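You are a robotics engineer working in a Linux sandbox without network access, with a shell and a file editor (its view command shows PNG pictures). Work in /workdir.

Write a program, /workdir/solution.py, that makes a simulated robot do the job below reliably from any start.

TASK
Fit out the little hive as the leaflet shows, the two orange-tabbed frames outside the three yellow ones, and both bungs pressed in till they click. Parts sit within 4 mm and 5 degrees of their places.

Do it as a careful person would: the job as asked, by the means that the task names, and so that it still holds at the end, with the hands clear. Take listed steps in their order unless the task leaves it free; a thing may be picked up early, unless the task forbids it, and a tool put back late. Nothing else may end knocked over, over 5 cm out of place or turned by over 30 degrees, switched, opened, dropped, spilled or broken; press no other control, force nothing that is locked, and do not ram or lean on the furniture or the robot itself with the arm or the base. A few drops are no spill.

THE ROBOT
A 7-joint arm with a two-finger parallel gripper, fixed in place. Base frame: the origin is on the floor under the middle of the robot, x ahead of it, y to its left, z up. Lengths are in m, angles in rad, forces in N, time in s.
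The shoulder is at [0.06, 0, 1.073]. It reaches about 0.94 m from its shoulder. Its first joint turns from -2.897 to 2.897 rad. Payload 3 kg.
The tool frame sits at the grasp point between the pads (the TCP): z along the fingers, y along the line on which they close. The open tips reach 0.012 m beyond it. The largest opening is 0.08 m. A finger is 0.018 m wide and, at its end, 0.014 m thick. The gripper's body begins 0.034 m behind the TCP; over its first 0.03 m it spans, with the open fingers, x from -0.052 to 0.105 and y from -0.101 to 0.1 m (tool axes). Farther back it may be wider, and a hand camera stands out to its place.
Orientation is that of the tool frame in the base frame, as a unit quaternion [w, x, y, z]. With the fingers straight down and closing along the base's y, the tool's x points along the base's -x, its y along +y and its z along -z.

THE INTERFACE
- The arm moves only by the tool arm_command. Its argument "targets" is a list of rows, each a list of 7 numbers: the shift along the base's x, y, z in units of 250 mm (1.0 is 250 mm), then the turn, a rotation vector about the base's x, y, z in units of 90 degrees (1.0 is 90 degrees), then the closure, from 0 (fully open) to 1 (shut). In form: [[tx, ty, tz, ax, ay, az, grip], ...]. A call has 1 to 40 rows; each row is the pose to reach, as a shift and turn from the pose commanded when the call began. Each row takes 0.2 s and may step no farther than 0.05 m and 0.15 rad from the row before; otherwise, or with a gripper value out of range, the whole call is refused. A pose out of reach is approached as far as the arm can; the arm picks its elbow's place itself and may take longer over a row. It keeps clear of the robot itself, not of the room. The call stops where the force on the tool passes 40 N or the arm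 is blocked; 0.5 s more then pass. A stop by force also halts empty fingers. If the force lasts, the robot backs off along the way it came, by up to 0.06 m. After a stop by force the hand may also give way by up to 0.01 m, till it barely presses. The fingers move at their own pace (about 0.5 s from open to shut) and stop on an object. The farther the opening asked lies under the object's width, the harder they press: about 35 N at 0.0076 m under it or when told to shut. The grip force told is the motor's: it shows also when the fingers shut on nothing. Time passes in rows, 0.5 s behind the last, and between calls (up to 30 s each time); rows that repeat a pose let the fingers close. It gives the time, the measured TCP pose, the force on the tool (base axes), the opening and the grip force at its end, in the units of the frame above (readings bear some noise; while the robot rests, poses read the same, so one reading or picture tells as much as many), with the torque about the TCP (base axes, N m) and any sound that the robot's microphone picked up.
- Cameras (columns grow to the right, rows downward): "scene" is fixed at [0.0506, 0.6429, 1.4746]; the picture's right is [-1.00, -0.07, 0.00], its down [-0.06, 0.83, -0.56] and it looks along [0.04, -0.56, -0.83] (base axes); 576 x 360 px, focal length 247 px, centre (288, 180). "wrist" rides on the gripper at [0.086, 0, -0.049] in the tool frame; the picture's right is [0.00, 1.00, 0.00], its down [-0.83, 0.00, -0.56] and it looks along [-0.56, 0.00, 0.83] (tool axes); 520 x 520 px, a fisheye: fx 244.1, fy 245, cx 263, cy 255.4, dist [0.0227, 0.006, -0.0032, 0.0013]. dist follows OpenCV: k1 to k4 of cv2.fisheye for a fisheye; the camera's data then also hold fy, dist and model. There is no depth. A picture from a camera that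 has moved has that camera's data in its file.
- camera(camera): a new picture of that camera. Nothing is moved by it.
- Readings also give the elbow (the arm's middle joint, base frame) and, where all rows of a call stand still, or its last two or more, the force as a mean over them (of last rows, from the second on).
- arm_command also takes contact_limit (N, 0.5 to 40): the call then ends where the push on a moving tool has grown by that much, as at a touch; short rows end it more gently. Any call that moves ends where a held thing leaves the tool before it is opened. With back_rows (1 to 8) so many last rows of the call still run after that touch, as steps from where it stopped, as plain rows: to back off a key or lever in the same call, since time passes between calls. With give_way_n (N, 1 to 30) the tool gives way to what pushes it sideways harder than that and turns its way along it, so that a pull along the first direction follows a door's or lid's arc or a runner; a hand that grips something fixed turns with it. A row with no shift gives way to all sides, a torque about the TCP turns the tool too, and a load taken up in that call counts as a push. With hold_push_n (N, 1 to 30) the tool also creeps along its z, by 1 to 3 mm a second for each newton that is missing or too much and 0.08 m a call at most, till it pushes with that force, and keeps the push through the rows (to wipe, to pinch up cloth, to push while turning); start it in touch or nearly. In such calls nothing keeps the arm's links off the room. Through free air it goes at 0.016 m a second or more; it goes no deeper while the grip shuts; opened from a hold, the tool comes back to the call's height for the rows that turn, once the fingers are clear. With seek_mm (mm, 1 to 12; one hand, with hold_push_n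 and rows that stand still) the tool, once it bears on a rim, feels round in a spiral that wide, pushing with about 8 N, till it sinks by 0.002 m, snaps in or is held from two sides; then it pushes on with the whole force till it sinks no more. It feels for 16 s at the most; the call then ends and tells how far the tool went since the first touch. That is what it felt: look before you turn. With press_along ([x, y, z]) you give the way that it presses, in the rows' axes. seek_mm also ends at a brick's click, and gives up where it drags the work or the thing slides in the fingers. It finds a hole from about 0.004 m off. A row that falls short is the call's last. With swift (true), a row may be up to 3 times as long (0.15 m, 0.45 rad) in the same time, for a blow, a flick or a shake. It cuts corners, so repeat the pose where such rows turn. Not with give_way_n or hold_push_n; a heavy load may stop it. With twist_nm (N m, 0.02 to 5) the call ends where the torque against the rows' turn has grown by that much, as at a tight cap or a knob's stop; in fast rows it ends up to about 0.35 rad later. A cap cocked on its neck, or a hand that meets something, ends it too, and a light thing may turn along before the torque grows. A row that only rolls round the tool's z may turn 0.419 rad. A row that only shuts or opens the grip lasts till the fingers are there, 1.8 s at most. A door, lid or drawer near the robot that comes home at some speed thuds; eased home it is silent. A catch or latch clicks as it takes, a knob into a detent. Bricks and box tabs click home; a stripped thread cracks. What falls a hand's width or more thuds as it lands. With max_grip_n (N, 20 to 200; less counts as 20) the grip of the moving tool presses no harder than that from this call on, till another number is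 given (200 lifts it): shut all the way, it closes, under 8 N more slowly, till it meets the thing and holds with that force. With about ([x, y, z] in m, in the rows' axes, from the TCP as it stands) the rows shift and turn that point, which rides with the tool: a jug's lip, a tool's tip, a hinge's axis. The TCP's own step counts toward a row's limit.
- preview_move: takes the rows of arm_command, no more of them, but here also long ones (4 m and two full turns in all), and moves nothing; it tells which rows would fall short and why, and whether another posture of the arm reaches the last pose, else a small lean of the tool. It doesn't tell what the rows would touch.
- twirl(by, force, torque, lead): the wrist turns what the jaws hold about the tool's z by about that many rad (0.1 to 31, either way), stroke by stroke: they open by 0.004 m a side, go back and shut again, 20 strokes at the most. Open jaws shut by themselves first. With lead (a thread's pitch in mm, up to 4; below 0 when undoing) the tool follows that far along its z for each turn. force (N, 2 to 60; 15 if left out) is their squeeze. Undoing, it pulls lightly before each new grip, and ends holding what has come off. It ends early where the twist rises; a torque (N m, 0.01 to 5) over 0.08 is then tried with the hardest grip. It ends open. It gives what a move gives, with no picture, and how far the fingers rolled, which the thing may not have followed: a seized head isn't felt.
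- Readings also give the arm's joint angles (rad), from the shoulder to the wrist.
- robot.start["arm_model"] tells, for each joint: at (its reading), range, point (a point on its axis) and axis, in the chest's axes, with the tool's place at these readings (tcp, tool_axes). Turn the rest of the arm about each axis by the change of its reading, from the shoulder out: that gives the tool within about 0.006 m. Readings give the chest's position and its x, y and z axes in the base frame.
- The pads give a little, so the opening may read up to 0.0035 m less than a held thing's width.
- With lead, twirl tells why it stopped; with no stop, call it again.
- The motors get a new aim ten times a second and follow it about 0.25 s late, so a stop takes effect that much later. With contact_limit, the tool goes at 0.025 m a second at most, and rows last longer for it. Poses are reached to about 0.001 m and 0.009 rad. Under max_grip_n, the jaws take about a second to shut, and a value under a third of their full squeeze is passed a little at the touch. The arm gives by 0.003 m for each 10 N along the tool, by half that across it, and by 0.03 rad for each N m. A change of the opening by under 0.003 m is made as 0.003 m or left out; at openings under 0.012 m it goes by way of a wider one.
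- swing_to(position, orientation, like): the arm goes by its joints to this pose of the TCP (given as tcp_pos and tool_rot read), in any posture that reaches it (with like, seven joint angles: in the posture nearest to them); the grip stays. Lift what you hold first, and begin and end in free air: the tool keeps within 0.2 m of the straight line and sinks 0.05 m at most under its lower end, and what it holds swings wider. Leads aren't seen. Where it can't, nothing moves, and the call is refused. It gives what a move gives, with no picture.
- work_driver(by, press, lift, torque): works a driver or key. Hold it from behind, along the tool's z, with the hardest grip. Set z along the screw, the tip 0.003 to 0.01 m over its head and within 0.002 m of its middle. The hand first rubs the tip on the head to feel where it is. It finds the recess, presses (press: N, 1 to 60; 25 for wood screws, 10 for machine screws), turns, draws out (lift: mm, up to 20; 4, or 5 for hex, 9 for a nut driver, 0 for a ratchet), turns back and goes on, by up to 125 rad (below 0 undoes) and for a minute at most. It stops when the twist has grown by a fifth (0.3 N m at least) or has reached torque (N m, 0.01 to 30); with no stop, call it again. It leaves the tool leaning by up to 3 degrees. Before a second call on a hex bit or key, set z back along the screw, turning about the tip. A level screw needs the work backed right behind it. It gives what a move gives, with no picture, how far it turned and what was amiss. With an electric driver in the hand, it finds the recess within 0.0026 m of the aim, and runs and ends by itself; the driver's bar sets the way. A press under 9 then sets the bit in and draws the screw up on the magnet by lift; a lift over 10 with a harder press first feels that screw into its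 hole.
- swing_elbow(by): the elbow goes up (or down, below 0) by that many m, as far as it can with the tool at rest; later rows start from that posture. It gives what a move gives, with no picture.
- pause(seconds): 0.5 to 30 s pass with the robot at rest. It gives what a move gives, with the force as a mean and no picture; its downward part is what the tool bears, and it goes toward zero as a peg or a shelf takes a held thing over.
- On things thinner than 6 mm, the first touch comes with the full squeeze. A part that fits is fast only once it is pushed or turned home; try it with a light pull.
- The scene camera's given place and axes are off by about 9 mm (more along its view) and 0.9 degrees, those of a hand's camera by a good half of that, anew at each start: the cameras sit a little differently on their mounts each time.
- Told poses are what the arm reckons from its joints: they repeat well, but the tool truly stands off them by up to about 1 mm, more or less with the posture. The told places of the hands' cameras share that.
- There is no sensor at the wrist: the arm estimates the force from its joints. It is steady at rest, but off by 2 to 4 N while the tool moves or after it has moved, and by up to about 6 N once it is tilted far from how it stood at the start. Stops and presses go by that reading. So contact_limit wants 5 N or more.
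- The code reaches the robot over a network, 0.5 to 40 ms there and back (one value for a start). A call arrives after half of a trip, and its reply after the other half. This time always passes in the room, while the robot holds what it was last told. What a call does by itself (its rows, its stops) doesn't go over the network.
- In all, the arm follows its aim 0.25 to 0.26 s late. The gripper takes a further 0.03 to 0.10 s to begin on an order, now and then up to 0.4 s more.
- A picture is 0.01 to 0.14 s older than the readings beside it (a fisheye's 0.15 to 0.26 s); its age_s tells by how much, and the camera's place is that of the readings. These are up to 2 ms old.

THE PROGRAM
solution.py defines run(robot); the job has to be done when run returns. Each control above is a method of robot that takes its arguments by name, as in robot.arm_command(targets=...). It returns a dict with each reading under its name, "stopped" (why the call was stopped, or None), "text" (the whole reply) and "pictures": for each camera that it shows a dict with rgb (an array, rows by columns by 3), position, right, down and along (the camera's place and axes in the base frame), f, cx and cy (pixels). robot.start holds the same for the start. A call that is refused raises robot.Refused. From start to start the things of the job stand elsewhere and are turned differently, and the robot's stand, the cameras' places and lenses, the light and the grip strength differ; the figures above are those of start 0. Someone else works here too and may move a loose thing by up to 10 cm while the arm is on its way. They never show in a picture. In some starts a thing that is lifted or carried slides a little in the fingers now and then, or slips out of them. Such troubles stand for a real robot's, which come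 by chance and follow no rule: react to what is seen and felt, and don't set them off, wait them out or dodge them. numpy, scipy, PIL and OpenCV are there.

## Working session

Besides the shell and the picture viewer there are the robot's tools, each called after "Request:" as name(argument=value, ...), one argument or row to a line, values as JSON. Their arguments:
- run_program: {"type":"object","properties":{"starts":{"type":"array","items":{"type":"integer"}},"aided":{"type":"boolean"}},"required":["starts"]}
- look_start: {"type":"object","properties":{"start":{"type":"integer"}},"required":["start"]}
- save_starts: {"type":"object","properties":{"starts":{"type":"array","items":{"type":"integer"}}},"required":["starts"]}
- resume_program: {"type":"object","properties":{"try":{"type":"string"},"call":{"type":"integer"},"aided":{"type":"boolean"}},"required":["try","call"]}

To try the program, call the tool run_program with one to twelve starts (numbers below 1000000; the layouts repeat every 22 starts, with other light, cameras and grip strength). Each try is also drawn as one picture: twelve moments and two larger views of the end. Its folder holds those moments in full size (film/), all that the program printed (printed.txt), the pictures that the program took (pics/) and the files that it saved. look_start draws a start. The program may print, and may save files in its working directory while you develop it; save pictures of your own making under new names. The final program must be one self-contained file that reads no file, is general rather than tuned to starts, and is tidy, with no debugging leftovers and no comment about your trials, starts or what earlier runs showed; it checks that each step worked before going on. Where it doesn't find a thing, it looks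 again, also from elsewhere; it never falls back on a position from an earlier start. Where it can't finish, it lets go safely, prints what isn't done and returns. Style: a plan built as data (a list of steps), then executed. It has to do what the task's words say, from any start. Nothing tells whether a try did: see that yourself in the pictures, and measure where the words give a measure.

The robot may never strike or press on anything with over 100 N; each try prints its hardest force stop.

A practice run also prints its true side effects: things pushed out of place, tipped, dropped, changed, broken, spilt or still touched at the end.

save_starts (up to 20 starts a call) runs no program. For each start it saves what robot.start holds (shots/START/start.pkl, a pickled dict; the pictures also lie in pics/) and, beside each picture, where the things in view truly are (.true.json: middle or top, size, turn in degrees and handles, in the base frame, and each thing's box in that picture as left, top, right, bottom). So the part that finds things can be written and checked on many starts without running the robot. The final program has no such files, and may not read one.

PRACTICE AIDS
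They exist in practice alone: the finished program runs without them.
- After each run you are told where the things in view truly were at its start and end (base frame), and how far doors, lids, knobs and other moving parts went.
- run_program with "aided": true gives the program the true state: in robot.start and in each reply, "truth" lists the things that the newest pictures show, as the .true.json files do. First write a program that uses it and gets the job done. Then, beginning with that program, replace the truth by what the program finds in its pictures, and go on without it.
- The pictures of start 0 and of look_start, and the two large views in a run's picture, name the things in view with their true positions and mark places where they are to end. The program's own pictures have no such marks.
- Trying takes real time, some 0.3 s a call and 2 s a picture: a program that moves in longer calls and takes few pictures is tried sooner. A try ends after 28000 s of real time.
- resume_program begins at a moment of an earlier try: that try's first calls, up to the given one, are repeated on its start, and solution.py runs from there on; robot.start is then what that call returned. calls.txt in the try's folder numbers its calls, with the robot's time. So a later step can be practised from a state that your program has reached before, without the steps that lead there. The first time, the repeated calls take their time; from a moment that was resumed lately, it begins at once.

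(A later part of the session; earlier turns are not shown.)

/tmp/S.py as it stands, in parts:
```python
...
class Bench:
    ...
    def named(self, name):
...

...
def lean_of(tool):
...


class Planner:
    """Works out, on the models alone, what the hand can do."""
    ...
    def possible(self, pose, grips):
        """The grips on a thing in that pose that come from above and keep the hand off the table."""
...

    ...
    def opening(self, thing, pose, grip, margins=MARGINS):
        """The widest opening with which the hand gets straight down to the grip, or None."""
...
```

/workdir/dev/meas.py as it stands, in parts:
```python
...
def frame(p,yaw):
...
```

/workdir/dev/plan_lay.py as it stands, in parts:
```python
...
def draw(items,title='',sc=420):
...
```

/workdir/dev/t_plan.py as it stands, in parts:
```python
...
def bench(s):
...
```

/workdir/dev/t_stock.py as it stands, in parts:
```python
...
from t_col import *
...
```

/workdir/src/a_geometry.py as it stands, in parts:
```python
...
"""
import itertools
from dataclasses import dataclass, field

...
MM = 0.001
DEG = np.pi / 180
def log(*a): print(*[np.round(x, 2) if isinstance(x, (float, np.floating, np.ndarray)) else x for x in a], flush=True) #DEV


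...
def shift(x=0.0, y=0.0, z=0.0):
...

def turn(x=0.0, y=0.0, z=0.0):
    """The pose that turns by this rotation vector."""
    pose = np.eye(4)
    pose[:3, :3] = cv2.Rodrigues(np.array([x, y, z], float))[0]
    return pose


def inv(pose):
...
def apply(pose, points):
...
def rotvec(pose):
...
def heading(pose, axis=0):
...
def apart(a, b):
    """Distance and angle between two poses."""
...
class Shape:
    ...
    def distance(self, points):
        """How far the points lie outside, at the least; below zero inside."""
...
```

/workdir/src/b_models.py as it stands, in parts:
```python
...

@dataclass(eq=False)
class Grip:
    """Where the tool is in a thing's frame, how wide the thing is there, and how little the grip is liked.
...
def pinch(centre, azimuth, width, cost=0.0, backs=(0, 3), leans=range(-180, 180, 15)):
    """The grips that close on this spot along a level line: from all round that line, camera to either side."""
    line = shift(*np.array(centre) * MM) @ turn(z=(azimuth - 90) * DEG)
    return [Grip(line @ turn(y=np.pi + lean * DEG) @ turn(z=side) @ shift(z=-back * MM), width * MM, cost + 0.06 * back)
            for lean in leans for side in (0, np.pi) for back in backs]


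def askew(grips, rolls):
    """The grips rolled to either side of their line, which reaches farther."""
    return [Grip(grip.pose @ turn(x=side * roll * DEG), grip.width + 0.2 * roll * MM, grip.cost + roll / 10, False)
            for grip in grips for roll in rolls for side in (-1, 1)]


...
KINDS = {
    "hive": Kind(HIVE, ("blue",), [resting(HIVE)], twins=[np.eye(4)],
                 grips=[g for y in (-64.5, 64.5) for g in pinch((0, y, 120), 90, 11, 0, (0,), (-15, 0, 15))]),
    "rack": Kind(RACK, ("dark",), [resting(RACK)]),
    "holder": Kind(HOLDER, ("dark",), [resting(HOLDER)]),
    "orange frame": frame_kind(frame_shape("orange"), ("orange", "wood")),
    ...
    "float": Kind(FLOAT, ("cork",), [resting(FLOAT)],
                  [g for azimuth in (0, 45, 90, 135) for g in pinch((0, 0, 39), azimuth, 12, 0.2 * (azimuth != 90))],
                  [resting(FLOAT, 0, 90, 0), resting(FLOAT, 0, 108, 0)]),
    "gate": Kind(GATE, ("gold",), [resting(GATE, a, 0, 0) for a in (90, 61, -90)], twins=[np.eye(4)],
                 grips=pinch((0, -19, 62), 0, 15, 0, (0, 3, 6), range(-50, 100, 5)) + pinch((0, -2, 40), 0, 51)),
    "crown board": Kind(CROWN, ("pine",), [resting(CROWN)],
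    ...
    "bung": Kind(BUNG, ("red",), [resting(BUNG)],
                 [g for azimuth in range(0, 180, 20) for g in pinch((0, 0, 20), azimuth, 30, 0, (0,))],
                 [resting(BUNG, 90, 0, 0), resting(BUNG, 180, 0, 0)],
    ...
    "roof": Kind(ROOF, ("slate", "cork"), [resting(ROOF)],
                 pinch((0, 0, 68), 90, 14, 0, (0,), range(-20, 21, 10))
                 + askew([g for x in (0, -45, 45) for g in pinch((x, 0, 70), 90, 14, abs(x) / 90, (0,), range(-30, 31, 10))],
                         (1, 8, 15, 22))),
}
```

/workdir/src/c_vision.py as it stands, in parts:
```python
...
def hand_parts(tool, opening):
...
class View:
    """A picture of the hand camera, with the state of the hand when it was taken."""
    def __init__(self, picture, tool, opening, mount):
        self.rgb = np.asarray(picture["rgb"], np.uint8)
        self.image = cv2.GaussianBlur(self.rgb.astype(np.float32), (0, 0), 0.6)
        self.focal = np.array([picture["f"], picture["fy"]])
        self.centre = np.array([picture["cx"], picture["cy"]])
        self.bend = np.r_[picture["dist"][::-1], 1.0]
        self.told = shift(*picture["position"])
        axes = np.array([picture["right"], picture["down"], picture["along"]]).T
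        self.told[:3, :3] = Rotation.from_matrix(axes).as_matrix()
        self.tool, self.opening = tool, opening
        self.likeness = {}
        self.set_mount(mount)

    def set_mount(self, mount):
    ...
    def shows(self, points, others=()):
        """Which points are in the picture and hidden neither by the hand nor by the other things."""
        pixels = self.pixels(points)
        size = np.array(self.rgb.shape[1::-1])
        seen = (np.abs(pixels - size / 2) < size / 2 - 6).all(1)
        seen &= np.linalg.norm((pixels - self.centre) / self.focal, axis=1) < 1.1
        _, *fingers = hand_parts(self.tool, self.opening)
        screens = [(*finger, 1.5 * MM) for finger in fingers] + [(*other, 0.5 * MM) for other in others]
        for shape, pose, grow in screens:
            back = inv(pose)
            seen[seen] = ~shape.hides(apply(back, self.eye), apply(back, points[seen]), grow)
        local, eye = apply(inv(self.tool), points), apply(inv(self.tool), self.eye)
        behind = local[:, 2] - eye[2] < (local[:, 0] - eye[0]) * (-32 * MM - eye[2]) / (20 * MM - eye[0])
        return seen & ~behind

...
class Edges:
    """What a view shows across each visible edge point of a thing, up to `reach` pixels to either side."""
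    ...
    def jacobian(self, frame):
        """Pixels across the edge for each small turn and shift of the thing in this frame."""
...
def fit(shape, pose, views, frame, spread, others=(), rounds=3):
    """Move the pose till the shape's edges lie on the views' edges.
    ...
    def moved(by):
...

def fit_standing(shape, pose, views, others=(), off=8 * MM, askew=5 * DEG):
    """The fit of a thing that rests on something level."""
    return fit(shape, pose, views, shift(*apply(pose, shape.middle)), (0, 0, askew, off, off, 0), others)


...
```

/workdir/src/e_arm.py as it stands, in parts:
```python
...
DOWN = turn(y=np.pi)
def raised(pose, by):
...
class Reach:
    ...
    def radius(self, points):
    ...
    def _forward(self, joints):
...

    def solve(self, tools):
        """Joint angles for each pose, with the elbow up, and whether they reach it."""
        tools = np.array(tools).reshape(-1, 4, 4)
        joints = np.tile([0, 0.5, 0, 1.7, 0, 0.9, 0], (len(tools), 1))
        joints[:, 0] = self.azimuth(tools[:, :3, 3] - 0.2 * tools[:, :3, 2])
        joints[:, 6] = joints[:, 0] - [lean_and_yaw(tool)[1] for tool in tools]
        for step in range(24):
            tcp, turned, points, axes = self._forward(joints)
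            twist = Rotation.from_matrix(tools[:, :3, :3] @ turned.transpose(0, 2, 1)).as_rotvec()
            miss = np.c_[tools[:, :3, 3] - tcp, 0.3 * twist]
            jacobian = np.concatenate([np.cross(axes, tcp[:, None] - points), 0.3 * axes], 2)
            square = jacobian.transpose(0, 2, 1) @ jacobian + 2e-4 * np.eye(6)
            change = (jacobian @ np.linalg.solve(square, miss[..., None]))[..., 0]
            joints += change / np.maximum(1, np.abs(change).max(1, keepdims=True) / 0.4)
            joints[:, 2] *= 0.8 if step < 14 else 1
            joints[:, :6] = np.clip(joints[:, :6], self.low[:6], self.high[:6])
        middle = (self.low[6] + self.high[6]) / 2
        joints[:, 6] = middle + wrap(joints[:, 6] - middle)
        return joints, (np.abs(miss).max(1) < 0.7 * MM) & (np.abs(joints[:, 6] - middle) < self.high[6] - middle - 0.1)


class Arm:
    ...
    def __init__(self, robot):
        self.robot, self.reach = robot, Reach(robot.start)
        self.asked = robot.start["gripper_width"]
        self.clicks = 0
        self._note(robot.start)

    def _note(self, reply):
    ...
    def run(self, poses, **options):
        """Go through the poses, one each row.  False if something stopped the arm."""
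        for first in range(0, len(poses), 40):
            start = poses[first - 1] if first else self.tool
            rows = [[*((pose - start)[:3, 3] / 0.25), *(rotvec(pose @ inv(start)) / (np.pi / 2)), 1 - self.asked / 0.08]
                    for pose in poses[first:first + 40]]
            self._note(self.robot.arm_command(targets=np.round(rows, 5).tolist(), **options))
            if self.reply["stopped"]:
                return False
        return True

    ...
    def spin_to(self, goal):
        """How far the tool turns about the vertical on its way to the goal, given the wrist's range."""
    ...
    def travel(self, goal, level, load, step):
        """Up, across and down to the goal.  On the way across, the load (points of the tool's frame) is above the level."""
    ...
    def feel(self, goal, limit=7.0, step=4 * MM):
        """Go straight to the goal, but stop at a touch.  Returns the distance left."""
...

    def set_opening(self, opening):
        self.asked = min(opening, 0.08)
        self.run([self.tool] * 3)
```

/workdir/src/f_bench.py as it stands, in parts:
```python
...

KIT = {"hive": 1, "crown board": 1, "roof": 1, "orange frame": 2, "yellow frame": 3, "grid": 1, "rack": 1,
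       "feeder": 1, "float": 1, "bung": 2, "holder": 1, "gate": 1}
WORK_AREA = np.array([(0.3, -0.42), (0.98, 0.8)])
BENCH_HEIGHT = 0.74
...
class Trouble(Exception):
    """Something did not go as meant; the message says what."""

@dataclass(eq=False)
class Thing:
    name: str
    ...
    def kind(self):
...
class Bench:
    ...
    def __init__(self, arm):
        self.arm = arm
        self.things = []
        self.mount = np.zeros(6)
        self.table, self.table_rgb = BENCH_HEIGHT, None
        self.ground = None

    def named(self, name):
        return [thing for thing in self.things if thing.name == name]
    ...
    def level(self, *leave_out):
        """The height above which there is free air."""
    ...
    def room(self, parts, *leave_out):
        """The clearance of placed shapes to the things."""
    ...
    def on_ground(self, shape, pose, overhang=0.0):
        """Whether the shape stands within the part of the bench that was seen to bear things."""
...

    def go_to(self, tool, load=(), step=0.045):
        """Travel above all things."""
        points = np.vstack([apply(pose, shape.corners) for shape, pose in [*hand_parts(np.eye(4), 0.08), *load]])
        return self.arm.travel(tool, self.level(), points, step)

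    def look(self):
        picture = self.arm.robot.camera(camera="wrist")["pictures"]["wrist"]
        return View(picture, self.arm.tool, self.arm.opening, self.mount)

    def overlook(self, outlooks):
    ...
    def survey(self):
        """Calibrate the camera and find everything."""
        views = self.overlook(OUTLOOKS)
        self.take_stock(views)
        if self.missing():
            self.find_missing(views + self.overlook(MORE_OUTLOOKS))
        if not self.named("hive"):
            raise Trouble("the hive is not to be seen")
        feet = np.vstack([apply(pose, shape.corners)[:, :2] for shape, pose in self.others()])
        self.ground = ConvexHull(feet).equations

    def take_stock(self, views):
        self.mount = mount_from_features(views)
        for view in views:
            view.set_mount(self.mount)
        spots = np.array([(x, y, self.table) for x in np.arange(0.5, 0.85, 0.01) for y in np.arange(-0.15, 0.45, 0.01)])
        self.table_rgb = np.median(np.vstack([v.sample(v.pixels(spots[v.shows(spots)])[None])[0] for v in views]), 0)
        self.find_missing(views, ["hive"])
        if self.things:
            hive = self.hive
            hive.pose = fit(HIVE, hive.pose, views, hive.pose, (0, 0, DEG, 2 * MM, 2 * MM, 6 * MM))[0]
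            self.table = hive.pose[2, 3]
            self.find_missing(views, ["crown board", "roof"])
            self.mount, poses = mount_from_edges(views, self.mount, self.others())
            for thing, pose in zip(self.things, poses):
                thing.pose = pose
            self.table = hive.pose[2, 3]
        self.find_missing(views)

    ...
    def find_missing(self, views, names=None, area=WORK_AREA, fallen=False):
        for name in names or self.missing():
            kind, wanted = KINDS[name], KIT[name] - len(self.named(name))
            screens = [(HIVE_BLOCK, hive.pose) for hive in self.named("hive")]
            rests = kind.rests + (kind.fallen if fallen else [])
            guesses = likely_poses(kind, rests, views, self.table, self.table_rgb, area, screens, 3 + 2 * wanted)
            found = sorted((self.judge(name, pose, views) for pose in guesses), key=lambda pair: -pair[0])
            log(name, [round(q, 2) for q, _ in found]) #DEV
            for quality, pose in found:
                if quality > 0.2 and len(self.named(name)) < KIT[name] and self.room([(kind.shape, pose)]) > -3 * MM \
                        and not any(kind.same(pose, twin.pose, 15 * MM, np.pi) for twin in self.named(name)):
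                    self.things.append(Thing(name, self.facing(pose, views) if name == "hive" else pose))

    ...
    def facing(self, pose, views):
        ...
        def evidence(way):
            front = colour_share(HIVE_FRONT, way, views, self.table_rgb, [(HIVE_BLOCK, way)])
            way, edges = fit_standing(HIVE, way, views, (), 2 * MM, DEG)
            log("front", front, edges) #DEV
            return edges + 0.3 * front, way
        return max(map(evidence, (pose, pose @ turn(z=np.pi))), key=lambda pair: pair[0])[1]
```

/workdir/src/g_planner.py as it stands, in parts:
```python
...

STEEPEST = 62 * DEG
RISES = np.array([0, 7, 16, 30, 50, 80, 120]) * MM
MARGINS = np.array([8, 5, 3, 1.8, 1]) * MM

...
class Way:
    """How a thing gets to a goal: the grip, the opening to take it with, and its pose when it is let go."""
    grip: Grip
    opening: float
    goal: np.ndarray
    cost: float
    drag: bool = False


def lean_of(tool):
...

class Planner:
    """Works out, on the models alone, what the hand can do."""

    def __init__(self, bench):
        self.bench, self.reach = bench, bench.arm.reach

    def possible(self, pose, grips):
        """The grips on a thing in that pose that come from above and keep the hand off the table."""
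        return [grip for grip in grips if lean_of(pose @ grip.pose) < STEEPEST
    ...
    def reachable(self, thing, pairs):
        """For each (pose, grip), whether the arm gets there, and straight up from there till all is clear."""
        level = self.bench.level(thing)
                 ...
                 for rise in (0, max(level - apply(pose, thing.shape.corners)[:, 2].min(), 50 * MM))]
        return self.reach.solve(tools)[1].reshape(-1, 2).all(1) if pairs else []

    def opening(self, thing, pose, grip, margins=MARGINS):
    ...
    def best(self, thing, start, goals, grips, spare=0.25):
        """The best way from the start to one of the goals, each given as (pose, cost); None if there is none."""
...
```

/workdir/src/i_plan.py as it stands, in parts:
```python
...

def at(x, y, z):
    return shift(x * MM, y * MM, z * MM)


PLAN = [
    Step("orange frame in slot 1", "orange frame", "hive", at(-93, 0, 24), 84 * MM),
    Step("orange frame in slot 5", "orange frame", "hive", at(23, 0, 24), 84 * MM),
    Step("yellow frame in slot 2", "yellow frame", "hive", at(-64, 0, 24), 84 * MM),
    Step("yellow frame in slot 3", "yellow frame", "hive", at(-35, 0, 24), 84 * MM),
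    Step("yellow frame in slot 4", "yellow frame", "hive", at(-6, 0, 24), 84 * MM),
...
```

```bash
cd /workdir && python3 - <<'E'
p='src/b_models.py';s=open(p).read()
a=s.index('def askew(');b=s.index('@dataclass\nclass Kind')
s=s[:a]+'''def roof_drags():
    """Grips on the roof's handle, rolled over its farther top edge.  They reach where square grips don't."""
    grips = []
    for x, side, roll, lean in itertools.product((0, -48, 48), (-1, 1), (0, 8, 15, 22, 30), range(-40, 41, 10)):
        bite = 14 - 0.28 * roll
        width = (14 + bite * np.sin(roll * DEG)) / np.cos(roll * DEG)
        tip = 9 * abs(np.sin(lean * DEG)) + 12 * np.cos(lean * DEG)
        edge = at(x, 7 * side, 74) @ turn(x=side * roll * DEG)
        grips += [Grip(edge @ grip.pose, grip.width, 0.5 + abs(x) / 150 + roll / 15, square=False)
                  for grip in pinch((0, -side * width / 2, tip - bite), 90, width, 0, (0,), (lean,))]
    return grips


'''+s[b:]
a=s.index("                 pinch((0, 0, 68), 90, 14, 0, (0,), range(-20, 21, 10))");b=s.index("(1, 8, 15, 22))),\n")+len("(1, 8, 15, 22))),\n")
s=s[:a]+"                 pinch((0, 0, 68), 90, 14, 0, (0, 2), range(-20, 21, 10)) + roof_drags()),\n"+s[b:]
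s=s.replace("pinch((0, 0, 20), azimuth, 30, 0, (0,))","pinch((0, 0, 20), azimuth, 30, 0, (0, 2.5))")
s=s.replace("pinch((0, 0, 39), azimuth, 12, 0.2 * (azimuth != 90))","pinch((0, 0, 39), azimuth, 12, 0.2 * (azimuth != 90), (0, 4, 9))")
s=s.replace('''                 grips=pinch((0, -19, 62), 0, 15, 0, (0, 3, 6), range(-50, 100, 5)) + pinch((0, -2, 40), 0, 51)),''','''                 grips=pinch((0, -19, 62), 0, 15, 0, (0, 3, 6), range(-60, 100, 5))
                 + pinch((0, -11, 61.5), 0, 15, 0.3, (0,), (-105, -90, -75))
                 + [g for z in (40, 30, 18) for g in pinch((0, -2, z), 0, 51, (40 - z) / 50, (0, 4))]
                 + [Grip(at(0, 0, 25) @ turn(x=-np.pi / 2) @ g.pose, g.width, g.cost) for g in pinch((0, 0, 0), 90, 50, 0.6)]),''')
s=s.replace('''    line = shift(*np.array(centre) * MM) @ turn''','''    line = at(*centre) @ turn''')
open(p,'w').write(s)
p='src/i_plan.py';s=open(p).read()
s=s.replace('''def at(x, y, z):
    return shift(x * MM, y * MM, z * MM)


''','')
open(p,'w').write(s)
p='src/a_geometry.py';s=open(p).read()
s=s.replace('''def turn(x=0.0''','''def at(x, y, z):
    """A shift given in mm."""
    return shift(x * MM, y * MM, z * MM)


def turn(x=0.0''')
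open(p,'w').write(s)
E
cat > /tmp/t.py <<'E'
import sys;sys.path.insert(0,'/workdir/dev')
from t_plan import *
K=KINDS['gate']
for r,name in zip(K.rests+[np.eye(4)@shift(z=.1)],('flat','tipped','back','upright')):
    b=bench(4);P=Planner(b);th=b.named('gate')[0];b.things=[th];T=shift(.6,0,.74)@r
    G=[g for g in P.possible(T,K.grips) if P.opening(th,T,g)]
    print(name,sorted({(round(g.width*1000),tuple((g.pose[:3,3]*1000).round().astype(int).tolist()),round(np.degrees(np.arctan2(g.pose[1,2],-g.pose[2,2]))),round(lean_of(T@g.pose)/DEG),'camdown' if (T@g.pose)[2,0]<-.01 else '') for g in G if name!='upright' and (g.width<.02 and abs(g.pose[1,2])<.7 or lean_of(T@g.pose)<.1)}))
E
python3 /tmp/t.py; (python3 dev/t_plan.py 'range(11)' > /tmp/a.txt 2>&1 &  python3 dev/t_plan.py 'range(11,22)' > /tmp/b.txt 2>&1; wait); cat /tmp/a.txt /tmp/b.txt | sed 's/[oy][re]0\/8 //g'
```

```text
flat [(15, (0, -11, 62), -90, 0, ''), (50, (0, 0, 25), -90, 0, ''), (50, (0, 3, 25), -90, 0, ''), (51, (0, -2, 18), -90, 0, ''), (51, (0, -2, 30), -90, 0, ''), (51, (0, -2, 40), -90, 0, ''), (51, (0, 2, 18), -90, 0, ''), (51, (0, 2, 30), -90, 0, ''), (51, (0, 2, 40), -90, 0, '')]
tipped [(15, (0, -19, 62), -60, 1, ''), (15, (0, -19, 62), -60, 1, 'camdown'), (15, (0, -19, 62), -40, 21, ''), (15, (0, -19, 62), -40, 21, 'camdown'), (15, (0, -19, 62), -35, 26, ''), (15, (0, -19, 62), -35, 26, 'camdown'), (15, (0, -19, 62), -30, 31, ''), (15, (0, -19, 62), -30, 31, 'camdown'), (15, (0, -19, 62), -25, 36, ''), (15, (0, -19, 62), -25, 36, 'camdown'), (15, (0, -19, 62), -20, 41, ''), (15, (0, -19, 62), -15, 46, ''), (15, (0, -19, 62), -10, 51, ''), (15, (0, -18, 65), -25, 36, ''), (15, (0, -18, 65), -25, 36, 'camdown'), (15, (0, -18, 65), -20, 41, ''), (15, (0, -18, 65), -15, 46, ''), (15, (0, -18, 65),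 -10, 51, ''), (15, (0, -18, 68), -10, 51, ''), (15, (0, -18, 68), -5, 56, ''), (15, (0, -17, 64), -40, 21, ''), (15, (0, -17, 64), -40, 21, 'camdown'), (15, (0, -17, 64), -35, 26, ''), (15, (0, -17, 64), -35, 26, 'camdown'), (15, (0, -17, 65), -30, 31, ''), (15, (0, -17, 65), -30, 31, 'camdown'), (15, (0, -17, 68), -20, 41, ''), (15, (0, -17, 68), -15, 46, ''), (15, (0, -16, 64), -60, 1, ''), (15, (0, -16, 64), -60, 1, 'camdown'), (15, (0, -16, 67), -35, 26, ''), (15, (0, -16, 67), -35, 26, 'camdown'), (15, (0, -16, 67), -30, 31, ''), (15, (0, -16, 67), -30, 31, 'camdown'), (15, (0, -16, 67), -25, 36, ''), (15, (0, -16, 67), -25, 36, 'camdown'), (15, (0, -15, 67), -40, 21, ''), (15, (0, -15, 67), -40, 21, 'camdown'), (15, (0, -14, 65), -60, 1, ''), (15, (0, -14, 65), -60, 1, 'camdown'), (51, (0, -2, 30), -60, 1, ''), (51, (0, -2, 30), -60, 1, 'camdown'), (51, (0, -2, 40), -60, 1, ''), (51, (0, -2, 40), -60, 1, 'camdown'), (51, (0, 1, 20), -60, 1, ''), (51, (0, 1, 20), -60, 1, 'camdown'), (51, (0, 1, 32), -60, 1, ''), (51, (0, 1, 32), -60, 1, 'camdown'), (51, (0, 1, 42), -60, 1, ''), (51, (0, 1, 42), -60, 1, 'camdown')]
back [(15, (0, -25, 61), 95, 5, ''), (15, (0, -25, 61), 95, 5, 'camdown'), (15, (0, -25, 62), 90, 0, ''), (15, (0, -25, 63), 85, 5, ''), (15, (0, -25, 63), 85, 5, 'camdown'), (15, (0, -23, 67), 40, 50, ''), (15, (0, -22, 62), 85, 5, ''), (15, (0, -22, 62), 85, 5, 'camdown'), (15, (0, -22, 62), 90, 0, ''), (15, (0, -22, 62), 95, 5, ''), (15, (0, -22, 62), 95, 5, 'camdown'), (15, (0, -22, 67), 35, 55, ''), (15, (0, -21, 64), 35, 55, ''), (15, (0, -21, 64), 40, 50, ''), (15, (0, -19, 62), 35, 55, ''), (15, (0, -19, 62), 40, 50, ''), (15, (0, -19, 62), 85, 5, ''), (15, (0, -19, 62), 85, 5, 'camdown'), (15, (0, -19, 62), 90, 0, ''), (15, (0, -19, 62), 95, 5, ''),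 (15, (0, -19, 62), 95, 5, 'camdown')]
upright []
 0 gr15/8 FE[0 NOSEAT] fl15/8 GA[0] cr0/8 bu15/8 bu15/8 RO[21,r8]  2s
 1 gr0/8 fe0/8 fl0/8 GA[0] cr0/8 bu0/8 BU[NOPICK] ro20/8  2s
 2 gr0/8 fe15/8 fl15/8 GA[0] cr0/8 bu0/8 bu15/8 RO[31,r8]  2s
 3 gr0/8 fe0/8 fl0/8 GA[0] cr0/8 bu0/8 bu0/8 ro20/8  1s
 4 gr0/8 fe0/8 fl15/8 GA[0] cr0/8 bu0/8 bu0/8 RO[18,r15]  1s
 5 gr0/8 fe0/8 FL[15] GA[1] cr0/8 bu0/8 bu0/8 RO[31,r8]  2s
 6 gr0/8 fe0/8 fl0/8 GA[0] cr0/8 bu0/8 bu0/8 ro20/8  1s
 7 gr0/8 fe0/8 fl0/8 ga7/8 cr0/8 bu0/8 bu0/8 RO[20,r0]  1s
 8 or15/8 gr0/8 fe0/8 FL[30] GA[0] cr0/8 bu0/8 bu0/8 RO[20,r0]  2s
 9 gr0/8 fe0/8 fl0/8 GA[0] cr0/8 bu15/8 bu0/8 RO[29,r22]  3s
10 gr0/8 fe0/8 fl15/8 GA[0] cr0/8 bu0/8 bu0/8 RO[13,r8]  1s
11 or15/8 gr15/8 FE[0 NOSEAT] fl30/8 GA[0] cr15/8 bu0/8 bu30/8 RO[33,r15]  2s
12 gr0/8 fe15/8 fl0/8 GA[1 NOSEAT] cr0/8 bu0/8 bu0/8 RO[18,r15]  4s
13 gr0/8 fe0/8 fl0/8 GA[0] cr15/8 bu0/8 bu0/8 ro0/8  1s
14 or15/8 ye15/8 gr0/8 fe0/8 fl0/8 GA[0] cr0/8 bu15/8 bu0/8 RO[25,r15]  2s
15 gr0/8 fe0/8 fl0/8 GA[0] cr0/8 bu15/8 bu15/8 RO[10,r0]  2s
16 gr0/8 fe0/8 fl0/8 GA[0] cr0/8 bu0/8 bu0/8 RO[18,r15]  1s
17 gr0/8 fe0/8 fl0/8 GA[1] cr0/8 bu0/8 bu0/8 RO[31,r30]  2s
18 gr0/8 fe0/8 fl0/8 GA[0] cr0/8 bu0/8 bu0/8 RO[33,r15]  1s
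19 gr0/8 fe0/8 fl0/8 GA[15] cr0/8 bu0/8 bu0/8 RO[20,r0]  1s
20 gr0/8 fe0/8 fl0/8 GA[0] cr15/8 bu15/8 bu0/8 RO[30,r0]  2s
21 gr0/8 fe0/8 fl0/8 GA[30] cr0/8 bu0/8 bu0/8 ro20/8  1s
```

```bash
cd /workdir && python3 - <<'E'
p='src/a_geometry.py';s=open(p).read()
s=s.replace("import itertools\n","import copy\nimport itertools\n")
s=s.replace('''def log(*a): print(*[np.round(x, 2) if isinstance(x, (float, np.floating, np.ndarray)) else x for x in a], flush=True) #DEV''',
'''def log(*a): print(*[np.round(np.array(x, float), 2).tolist() if isinstance(x, (float, np.floating, np.ndarray)) else x for x in a], file=open("log.txt", "a"), flush=True) #DEV
def off(a, b): return np.r_[(inv(a) @ b)[:3, 3] / MM, rotvec(inv(a) @ b) / DEG].round(1) #DEV''')
open(p,'w').write(s)

p='src/c_vision.py';s=open(p).read()
s=s.replace('''        self.likeness = {}
        self.set_mount(mount)
''','''        self.load = []
        self.likeness = {}
        self.set_mount(mount)

    def imagined(self, tool):
        """What this view would be with the tool, and all that it holds, at another pose."""
        view, change = copy.copy(self), tool @ inv(self.tool)
        view.tool, view.pose, view.eye = tool, change @ self.pose, apply(change, self.eye)
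        view.load = [(shape, change @ pose) for shape, pose in self.load]
        return view
''')
s=s.replace('''        screens = [(*finger, 1.5 * MM) for finger in fingers] + [(*other, 0.5 * MM) for other in others]''','''        screens = [(*near, 1.5 * MM) for near in fingers + self.load] + [(*other, 0.5 * MM) for other in others]''')
s=s.replace('''hidden neither by the hand nor by the other things''','''hidden neither by the hand, nor its load, nor the other things''')
s=s.replace("def fit_standing(shape, pose, views, others=(), off=8 * MM, askew=5 * DEG):","def fit_standing(shape, pose, views, others=(), astray=8 * MM, askew=5 * DEG):").replace("(0, 0, askew, off, off, 0)","(0, 0, askew, astray, astray, 0)")
open(p,'w').write(s)

p='src/e_arm.py';s=open(p).read()
s=s.replace('''    def solve(self, tools):''','''    def wrists(self, joints):
        return self._forward(joints)[2][:, 5]

    def solve(self, tools):''')
s=s.replace("        self.clicks = 0\n","")
s=s.replace('''            self._note(self.robot.arm_command(targets=np.round(rows, 5).tolist(), **options))
''','''            self._note(self.robot.arm_command(targets=np.round(rows, 5).tolist(), **options))
            if self.reply["stopped"] or "ound" in self.reply["text"]: log("   stop:", self.reply["stopped"], [l for l in self.reply["text"].splitlines() if "ound" in l], self.reply["force"]) #DEV
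''')
s=s.replace('''    def set_opening(self, opening):
        self.asked = min(opening, 0.08)
        self.run([self.tool] * 3)
''','''    def lower(self, goal, gently):
        """Feel down to a goal below, the last stretch slowly.  Returns the height left."""
        above = raised(goal, gently)
        if self.tool[2, 3] < above[2, 3] + 5 * MM or self.feel(above, 8.0, 4.5 * MM) < 2 * MM:
            self.feel(goal, 7.0, 2 * MM)
        return self.tool[2, 3] - goal[2, 3]

    def press(self, force, **options):
        """Push straight down with that force.  Whether a click was heard."""
        self.run([self.tool] * 12, hold_push_n=force, press_along=[0, 0, -1], **options)
        log(self.reply["text"]) #DEV
        return "click" in self.reply["text"]

    def set_opening(self, opening):
        self.asked = min(opening, 0.08)
        self.run([self.tool] * 4)
''')
open(p,'w').write(s)

p='src/f_bench.py';s=open(p).read()
s=s.replace('''"grid": 1, "rack": 1,
       "feeder"''','''"grid": 1,
       "feeder"''')
s=s.replace('''        self.ground = None

    def named''','''        self.ground, self.view = None, None

    def named''')
s=s.replace('''    def go_to(self, tool, load=(), step=0.045):
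        """Travel above all things."""
        points = np.vstack([apply(pose, shape.corners) for shape, pose in [*hand_parts(np.eye(4), 0.08), *load]])
        return self.arm.travel(tool, self.level(), points, step)

    def look(self):
        picture = self.arm.robot.camera(camera="wrist")["pictures"]["wrist"]
        return View(picture, self.arm.tool, self.arm.opening, self.mount)
''','''    def moved(self, thing, pose):
        """Note a thing's new pose; what is fitted goes along with the hive."""
        if thing is self.hive:
            for part in self.things:
                part.pose = pose @ inv(thing.pose) @ part.pose if part.fitted else part.pose
        thing.pose = pose

    def outline(self):
        """The corners of the hand and of what it holds, in the tool's frame."""
        parts = hand_parts(np.eye(4), 0.08) + [(self.held.shape, self.in_hand)] * bool(self.held)
        return np.vstack([apply(pose, shape.corners) for shape, pose in parts])

    def above(self, tool):
        """The pose straight above this one from which the hand and its load can travel."""
        return raised(tool, max(0, self.level() - apply(tool, self.outline())[:, 2].min()))

    def go_to(self, tool):
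        """Travel above all things."""
        if not self.arm.travel(tool, self.level(), self.outline(), 0.03 if self.held else 0.045):
            raise Trouble(self.arm.reply["stopped"])

    def look(self):
        picture = self.arm.robot.camera(camera="wrist")["pictures"]["wrist"]
        self.view = View(picture, self.arm.tool, self.arm.opening, self.mount)
        if self.held:
            self.view.load = [(self.held.shape, self.find_in_hand(self.view))]
        return self.view

    def find_in_hand(self, view):
        """The pose of the held thing, which may have slid or swung in the fingers."""
        guess = view.tool @ self.in_hand
        usual = np.array([1.5 * DEG, 4 * DEG, 2 * DEG, 2.5 * MM, 0.8 * MM, 2.5 * MM])
        fits = [fit(self.held.shape, guess, [view], view.tool, usual * wider) for wider in (1, (1, 4, 1, 3, 1, 3))]
        pose, share = fits[int(fits[1][1] > fits[0][1] + 0.05)]
        log("   in hand", [round(float(q), 2) for _, q in fits], off(view.tool, pose @ inv(self.in_hand))) #DEV
        if share > 0.3:
            self.in_hand = inv(view.tool) @ pose
        return view.tool @ self.in_hand

    def screens(self, thing):
        return self.others(thing, self.held)

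    def look_at(self, thing, upright=False):
        """Go to where the camera tells the thing's pose best, and look.  A load is carried without being turned."""
        if self.held:
            rings = itertools.product((0.08, 0.16, 0.24), np.arange(8) * np.pi / 4, (0, 0.05))
            places = [shift(*(thing.middle - self.over[:3, 3] + (r * np.cos(a), r * np.sin(a), 0))[:2], h) @ self.over
                      for r, a, h in rings]
        else:
            places = [self.above(shift(*thing.middle) @ turn(z=yaw) @ shift(x=back) @ DOWN)
                      for yaw in np.arange(12) * np.pi / 6 for back in (0.03, -0.04, -0.1)]

        def doubt(tool):
            seen = Edges(thing.shape, thing.pose, self.view.imagined(tool), self.screens(thing), 1)
            slopes = seen.jacobian(shift(*thing.middle))[:, 2:5 + upright] / (thing.shape.radius, 1, 1, 1)[:3 + upright]
            way = np.linalg.norm(tool[:3, 3] - self.arm.tool[:3, 3]) + 0.1 * abs(self.arm.spin_to(tool))
            return np.sqrt(np.trace(np.linalg.inv(slopes.T @ slopes + np.eye(3 + upright)))) * (1 + way)

        places = list(itertools.compress(places, self.arm.reach.solve(places)[1]))
        if places:
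            self.go_to(min(places, key=doubt))
        return self.look()

    def confirm(self, thing, views, astray=4 * MM):
        """Whether the thing is seen close to where it is thought to be; its pose is then corrected."""
        others = self.screens(thing)
        askew = 0 if thing.kind.round and abs(thing.pose[2, 2]) > 0.99 else min(6 * DEG, astray / thing.shape.radius)
        pose, edges = fit_standing(thing.shape, thing.pose, views, others, astray, askew)
        colour = self.colour(thing.kind, pose, views, others)
        log("   confirm", thing.name, edges, colour, off(thing.pose, pose)) #DEV
        if edges > 0.35 and edges * colour > 0.15:
            self.moved(thing, pose)
            return True
        return False
''')
s=s.replace('''        self.ground, self.view = None, None
''','''        self.ground, self.view = None, None
        self.held, self.in_hand = None, None
''')
s=s.replace('''        feet = np.vstack(''','''        self.place_rack()
        feet = np.vstack(''')
s=s.replace('''    def take_stock(self, views):''','''    def place_rack(self):
        """The rack is told by what hangs in it."""
        hanging = np.array([thing.pose for thing in self.things if thing.name in HANGING])
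        if len(hanging):
            yaw = np.angle(np.exp(2j * np.arctan2(hanging[:, 1, 1], hanging[:, 0, 1])).sum()) / 2
            places = apply(turn(z=-yaw), hanging[:, :3, 3])
            middle = np.median(places[:, 0]), (places[:, 1].min() + places[:, 1].max()) / 2, self.table
            self.things.append(Thing("rack", turn(z=yaw) @ shift(*middle)))

    def take_stock(self, views):''')
s=s.replace('''WORK_AREA =''','''HANGING = ("orange frame", "yellow frame", "grid")
WORK_AREA =''')
s=s.replace("log(name, [round(q, 2) for q, _ in found]) #DEV","log(name, np.array([q for q, _ in found])) #DEV")
s=s.replace('''            log("front", front, edges) #DEV
''','')
s=s.replace("def look_at(self, thing, upright=False):","def look_at(self, thing, carried=None, upright=False):")
s=s.replace('''A load is carried without being turned."""
        if self.held:
            rings = itertools.product((0.08, 0.16, 0.24), np.arange(8) * np.pi / 4, (0, 0.05))
            places = [shift(*(thing.middle - self.over[:3, 3] + (r * np.cos(a), r * np.sin(a), 0))[:2], h) @ self.over
                      for r, a, h in rings]''','''With a load, go beside the pose `carried`."""
        if self.held:
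            self.view.load = [(self.held.shape, self.view.tool @ self.in_hand)]
            places = [shift(r * np.cos(a), r * np.sin(a), h) @ carried
                      for r in (0.08, 0.16, 0.24) for a in np.arange(8) * np.pi / 4 for h in (0, 0.05)]''')
open(p,'w').write(s)

p='src/g_planner.py';s=open(p).read()
s=s.replace('''        return self.reach.solve(tools)[1].reshape(-1, 2).all(1) if pairs else []
''','''        if not tools:
            return []
        joints, reached = self.reach.solve(tools)
        wrists = self.reach.wrists(joints)
        for shape, pose in self.bench.others(thing):
            reached &= shape.distance(apply(inv(pose), wrists)) > WRIST_RADIUS
        return (reached & (wrists[:, 2] > self.bench.table + WRIST_RADIUS)).reshape(-1, 2).all(1)
''')
s=s.replace("STEEPEST = 62 * DEG\n","STEEPEST = 62 * DEG\nWRIST_RADIUS = 85 * MM\n")
s=s.replace('''    cost: float
    drag: bool = False
''','''    cost: float
    drag: bool = False
    final: bool = False
''')
s=s.replace('''    """How a thing gets to a goal: the grip, the opening to take it with, and its pose when it is let go."""''','''    """How a thing gets to a goal: the grip, the opening to take it with, and its pose when it is let go.

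    drag: it stays on the table.  final: the goal is its seat.
    """''')
s+='''
    def usable(self, thing, poses, grips):
        """The grips with which the hand can hold the thing in one of these poses."""
        pairs = [(pose, grip) for pose in poses for grip in self.possible(pose, grips)]
        found = []
        for pose, grip in itertools.compress(pairs, self.reachable(thing, pairs)):
            if grip not in found and self.opening(thing, pose, grip, MARGINS[-1:]):
                found.append(grip)
        return found

    def seats(self, step, base):
        """The poses in which the step's part may be let go, each with a cost."""
        return [(raised(base @ step.seat @ turn(x=step.slant) @ twin, fall), fall / 0.02)
                for twin in KINDS[step.part].twins for fall in np.arange(0, step.fall + MM, 4 * MM)]

    def next_move(self, thing, step):
        """The way to the thing's seat, or else to a spot from which it can be taken anew."""
        seats = self.seats(step, self.bench.named(step.base)[0].pose)
        square = [grip for grip in thing.kind.grips if grip.square]
        way = self.best(thing, thing.pose, seats, square)
        if way:
            way.final = True
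            return way
        now = self.usable(thing, [thing.pose], thing.kind.grips)
        then = self.usable(thing, [seat for seat, _ in seats], square)
        for _ in range(2):
            way = self.halfway(thing, now, then) if now and then else None
            if way:
                return way
            rests = [raised(rest, self.bench.table) for rest in thing.kind.rests]
            then = [grip for rest in rests if self.possible(rest, then) for grip in self.possible(rest, square)]
        return None

    def halfway(self, thing, now, then):
        """The way to a free spot where the thing is put with one of the first grips and taken with one of the second."""
        ways = []
        for rest in thing.kind.rests:
            rest = raised(rest, self.bench.table)
            put, take = self.possible(rest, now), self.possible(rest, then)
            for cost, spot in self.spots(thing, rest) if put and take else ():
                onward = self.best(thing, spot, [(spot, 0)], self.likeliest(spot, take))
                way = onward and self.to_spot(thing, spot, self.likeliest(spot, put))
                if way:
                    way.cost += cost + onward.cost
                    ways.append(way)
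                    if len(ways) % 8 == 0:
                        break
        return min(ways, key=lambda way: way.cost, default=None)

    def likeliest(self, pose, grips):
        return sorted(grips, key=lambda grip: grip.cost + lean_of(pose @ grip.pose) ** 2)[:16]

    def to_spot(self, thing, spot, grips):
        """The way to a spot on the table.  Big things are dragged there if nothing is in their path."""
        if thing.shape.radius > 0.12:
            path = [between(thing.pose, spot, share) for share in np.linspace(0, 1, 9)]
            least = min(self.bench.room([(thing.shape, thing.pose)], thing) - MM, 4 * MM)
            if self.bench.room([(thing.shape, pose) for pose in path], thing) > least:
                way = self.best(thing, thing.pose, [(spot, 0)], grips)
                if way and all(self.bench.room(hand_parts(pose @ way.grip.pose, way.grip.width), thing) > 2 * MM for pose in path):
                    way.drag = True
                    return way
            return None
        return self.best(thing, thing.pose, [(spot, 0)], [grip for grip in grips if grip.square])

    def spots(self, thing, rest, most=400):
        """Poses in this rest with room around them, each with a cost: the freest and nearest first."""
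        bench, big = self.bench, thing.shape.radius > 0.12
        grid = np.stack(np.meshgrid(*[np.arange(low, high, 0.02) for low, high in WORK_AREA.T], [0.0]), -1).reshape(-1, 3)
        grid = grid[self.reach.radius(grid) > 0.42]
        taken = cKDTree(np.vstack([apply(pose, shape.face)[::3, :2] for shape, pose in bench.others(thing)]))
        free, way = taken.query(grid[:, :2])[0], np.linalg.norm((grid - thing.middle)[:, :2], axis=1)
        far = np.maximum(self.reach.radius(grid) - 0.7, 0)
        costs = 5 * way + 3 * far if big else way + 3 * far - 6 * np.minimum(free, 0.15)
        yaws = np.array([0, 15, -15, 30, -30, 50, -50, 70, -70, 90, -90] if big else range(-180, 180, 30)) * DEG
        order = [(cost + abs(yaw) * (0.6 if big else 0.03), k, yaw)
                 for k, cost in enumerate(costs) if free[k] > 0.045 and (way[k] < 0.25 or not big) for yaw in yaws]
        for cost, k, yaw in sorted(order):
            spot = shift(*grid[k]) @ turn(z=heading(thing.pose) + yaw) @ rest
            if bench.on_ground(thing.shape, spot, 10 * MM) and bench.room([(thing.shape, spot)], thing) > 12 * MM:
                yield cost, spot
                most -= 1
                if not most:
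                    return

    def supposing(self, poses):
        """A planner for the bench with some things at other poses."""
        bench = copy.copy(self.bench)
        bench.things = [Thing(thing.name, poses[thing]) if thing in poses else thing for thing in bench.things]
        return Planner(bench)

    def hinders(self, hive, step):
        """Whether the hive, at that pose, has the step's seat out of reach or is in the way of taking its part."""
        poses = {self.bench.hive: hive}
        for earlier in PLAN[:PLAN.index(step) + 1]:
            thing = next((thing for thing in self.bench.named(earlier.part) if thing not in poses), None)
            base = next((poses[base] for base in self.bench.named(earlier.base) if base in poses), None)
            if thing is None or base is None:
                return False
            if earlier is not step:
                poses[thing] = base @ earlier.seat
        planner, grips = self.supposing(poses), thing.kind.grips
        if not any(planner.best(thing, seat, [(seat, 0)], [g for g in grips if g.square]) for seat, _ in self.seats(step, base)):
            return True
        if planner.best(thing, thing.pose, [(thing.pose, 0)], grips):
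            return False
        return bool(self.supposing({key: raised(pose, -1) for key, pose in poses.items()})
                    .best(thing, thing.pose, [(thing.pose, 0)], grips))

    def hive_move(self):
        """The least move of the hive after which it hinders no step; None if it may stay, or if there is none."""
        hive = self.bench.hive
        steps = sorted(PLAN, key=lambda step: not self.hinders(hive.pose, step))
        if not self.hinders(hive.pose, steps[0]):
            return None
        work = np.array([(-93, 0, 0), (83, 0, 0), (0, -95, 0)]) * MM
        for _, spot in self.spots(hive, raised(hive.kind.rests[0], self.bench.table), 3000):
            way = self.reach.radius(apply(spot, work)).max() < 0.785 and self.to_spot(hive, spot, hive.kind.grips)
            if way:
                hindered = next((step for step in steps if self.hinders(spot, step)), None)
                if not hindered:
                    return way
                steps.sort(key=lambda step: step is not hindered)
        return None


'''
s=s.replace('''class Planner:''','''def between(a, b, share):
    return shift(*(a[:3, 3] + share * (b - a)[:3, 3])) @ turn(*(share * rotvec(b @ inv(a)))) @ shift(*-a[:3, 3]) @ a


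class Planner:''')
open(p,'w').write(s)
p='src/i_plan.py';s=open(p).read()
s=s.replace("@dataclass\nclass Step","@dataclass(eq=False)\nclass Step")
open(p,'w').write(s)
E
cat > dev/t_route.py <<'E'
import sys;sys.path.insert(0,'/workdir/dev')
from t_plan import *
from plan_lay import draw
ims=[]
for s in eval(sys.argv[1]):
    b=bench(s);P=Planner(b);o=f'{s:2d} ';t0=time.time()
    w=P.hive_move()
    if w: d,a=apart(b.hive.pose,w.goal);o+=f'HIVE {d/MM:.0f}mm {a/DEG:.0f}deg ';b.hive.pose=w.goal
    o+=f'({time.time()-t0:.0f}s) '
    for st in PLAN:
        for k in range(4):
            c=[(P.next_move(t,st),t) for t in b.named(st.part) if not t.fitted][:1]
            w,th=c[0]
            if not w: o+=f'**{st.part} STUCK** ';break
            tag=f'{lean_of(th.pose@w.grip.pose)/DEG:.0f}>{lean_of(w.goal@w.grip.pose)/DEG:.0f}'
            if w.final:
                if k or st.part=='gate' or tag!='0>0': o+=f'{st.part[:2]}{tag}'+(f' fall{(w.goal[2,3]-.754)/MM:.0f} ' if st.part=='gate' else ' ')
                if st.part=='gate' and 'draw' in sys.argv: ims.append(draw(b.others()+hand_parts(th.pose@w.grip.pose,.03),str(s)))
                break
            o+=f'{st.part[:2].upper()}[{tag} {apart(th.pose,w.goal)[0]/MM:.0f}] ';th.pose=w.goal
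        th.pose=b.named(st.base)[0].pose@st.seat;th.fitted=True
    print(o,f'{time.time()-t0:.0f}s',flush=True)
if ims: grid(ims,4)
E
(timeout 550 python3 dev/t_route.py 'range(11)' > /tmp/a.txt 2>&1 &  timeout 550 python3 dev/t_route.py 'range(11,22)' > /tmp/b.txt 2>&1; wait); cat /tmp/a.txt /tmp/b.txt
```

```text
 0 HIVE 72mm 15deg (5s) **gate STUCK** bu30>30 RO[21>21 79] ro10>10  9s
 1 HIVE 64mm 70deg (31s) GA[45>16 127] ga56>2 fall20 bu15>15 bu15>15 ro20>20  35s
 2 (2s) fe15>15 fl15>15 GA[15>14 23] ga56>2 fall20 bu15>15 RO[31>31 79] ro10>10  8s
 3 (2s) GA[0>0 60] GA[15>14 30] ga56>2 fall20 ro20>20  9s
 4 (2s) fl15>15 GA[15>14 40] ga56>3 fall20 bu15>15 RO[18>18 69] ro0>0  7s
 5 (2s) FL[15>15 204] fl0>0 GA[1>1 43] ga56>2 fall20 RO[31>31 121] ro10>10  12s
 6 (2s) GA[15>14 98] ga56>2 fall20 ro20>20  6s
 7 (2s) ga27>7 fall0 RO[20>20 45] ro10>10  4s
 8 (2s) or15>15 FL[30>30 287] fl0>0 GA[30>1 27] ga56>2 fall20 RO[20>20 78] ro0>0  13s
 9 (3s) GA[15>14 60] ga56>2 fall20 bu15>15 RO[30>30 153] ro0>0  9s
10 (2s) fl15>15 GA[15>14 167] ga56>2 fall20 RO[13>13 79] ro0>0  7s
11 (4s) or15>15 gr15>15 **feeder STUCK** fl30>30 GA[15>14 53] ga56>2 fall20 cr15>15 bu30>30 RO[33>33 101] ro10>10  10s
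12 (5s) fe15>15 **gate STUCK** RO[18>18 124] ro0>0  8s
13 (2s) GA[0>29 238] ga56>2 fall20 cr15>15  13s
14 (2s) or15>15 ye15>15 GA[15>14 63] ga56>2 fall20 bu15>15 RO[25>25 131] ro0>0  9s
15 (2s) GA[15>14 31] ga56>3 fall20 bu15>15 bu15>15 RO[10>10 62] ro0>0  7s
16 (2s) GA[15>14 412] ga56>2 fall20 RO[18>18 87] ro0>0  7s
17 (2s) GA[1>1 188] ga56>2 fall20 RO[31>31 117] ro0>0  7s
18 (2s) GA[15>14 46] ga56>2 fall20 RO[29>29 96] ro10>10  7s
19 (2s) GA[15>15 59] GA[0>0 0] GA[0>0 0] GA[0>0 0] RO[20>20 40] ro10>10  40s
20 (2s) GA[15>14 115] ga56>2 fall20 cr15>15 bu15>15 bu15>15 RO[25>25 80] ro20>20  8s
21 (2s) GA[30>26 297] ga56>3 fall20 ro20>20  6s
```

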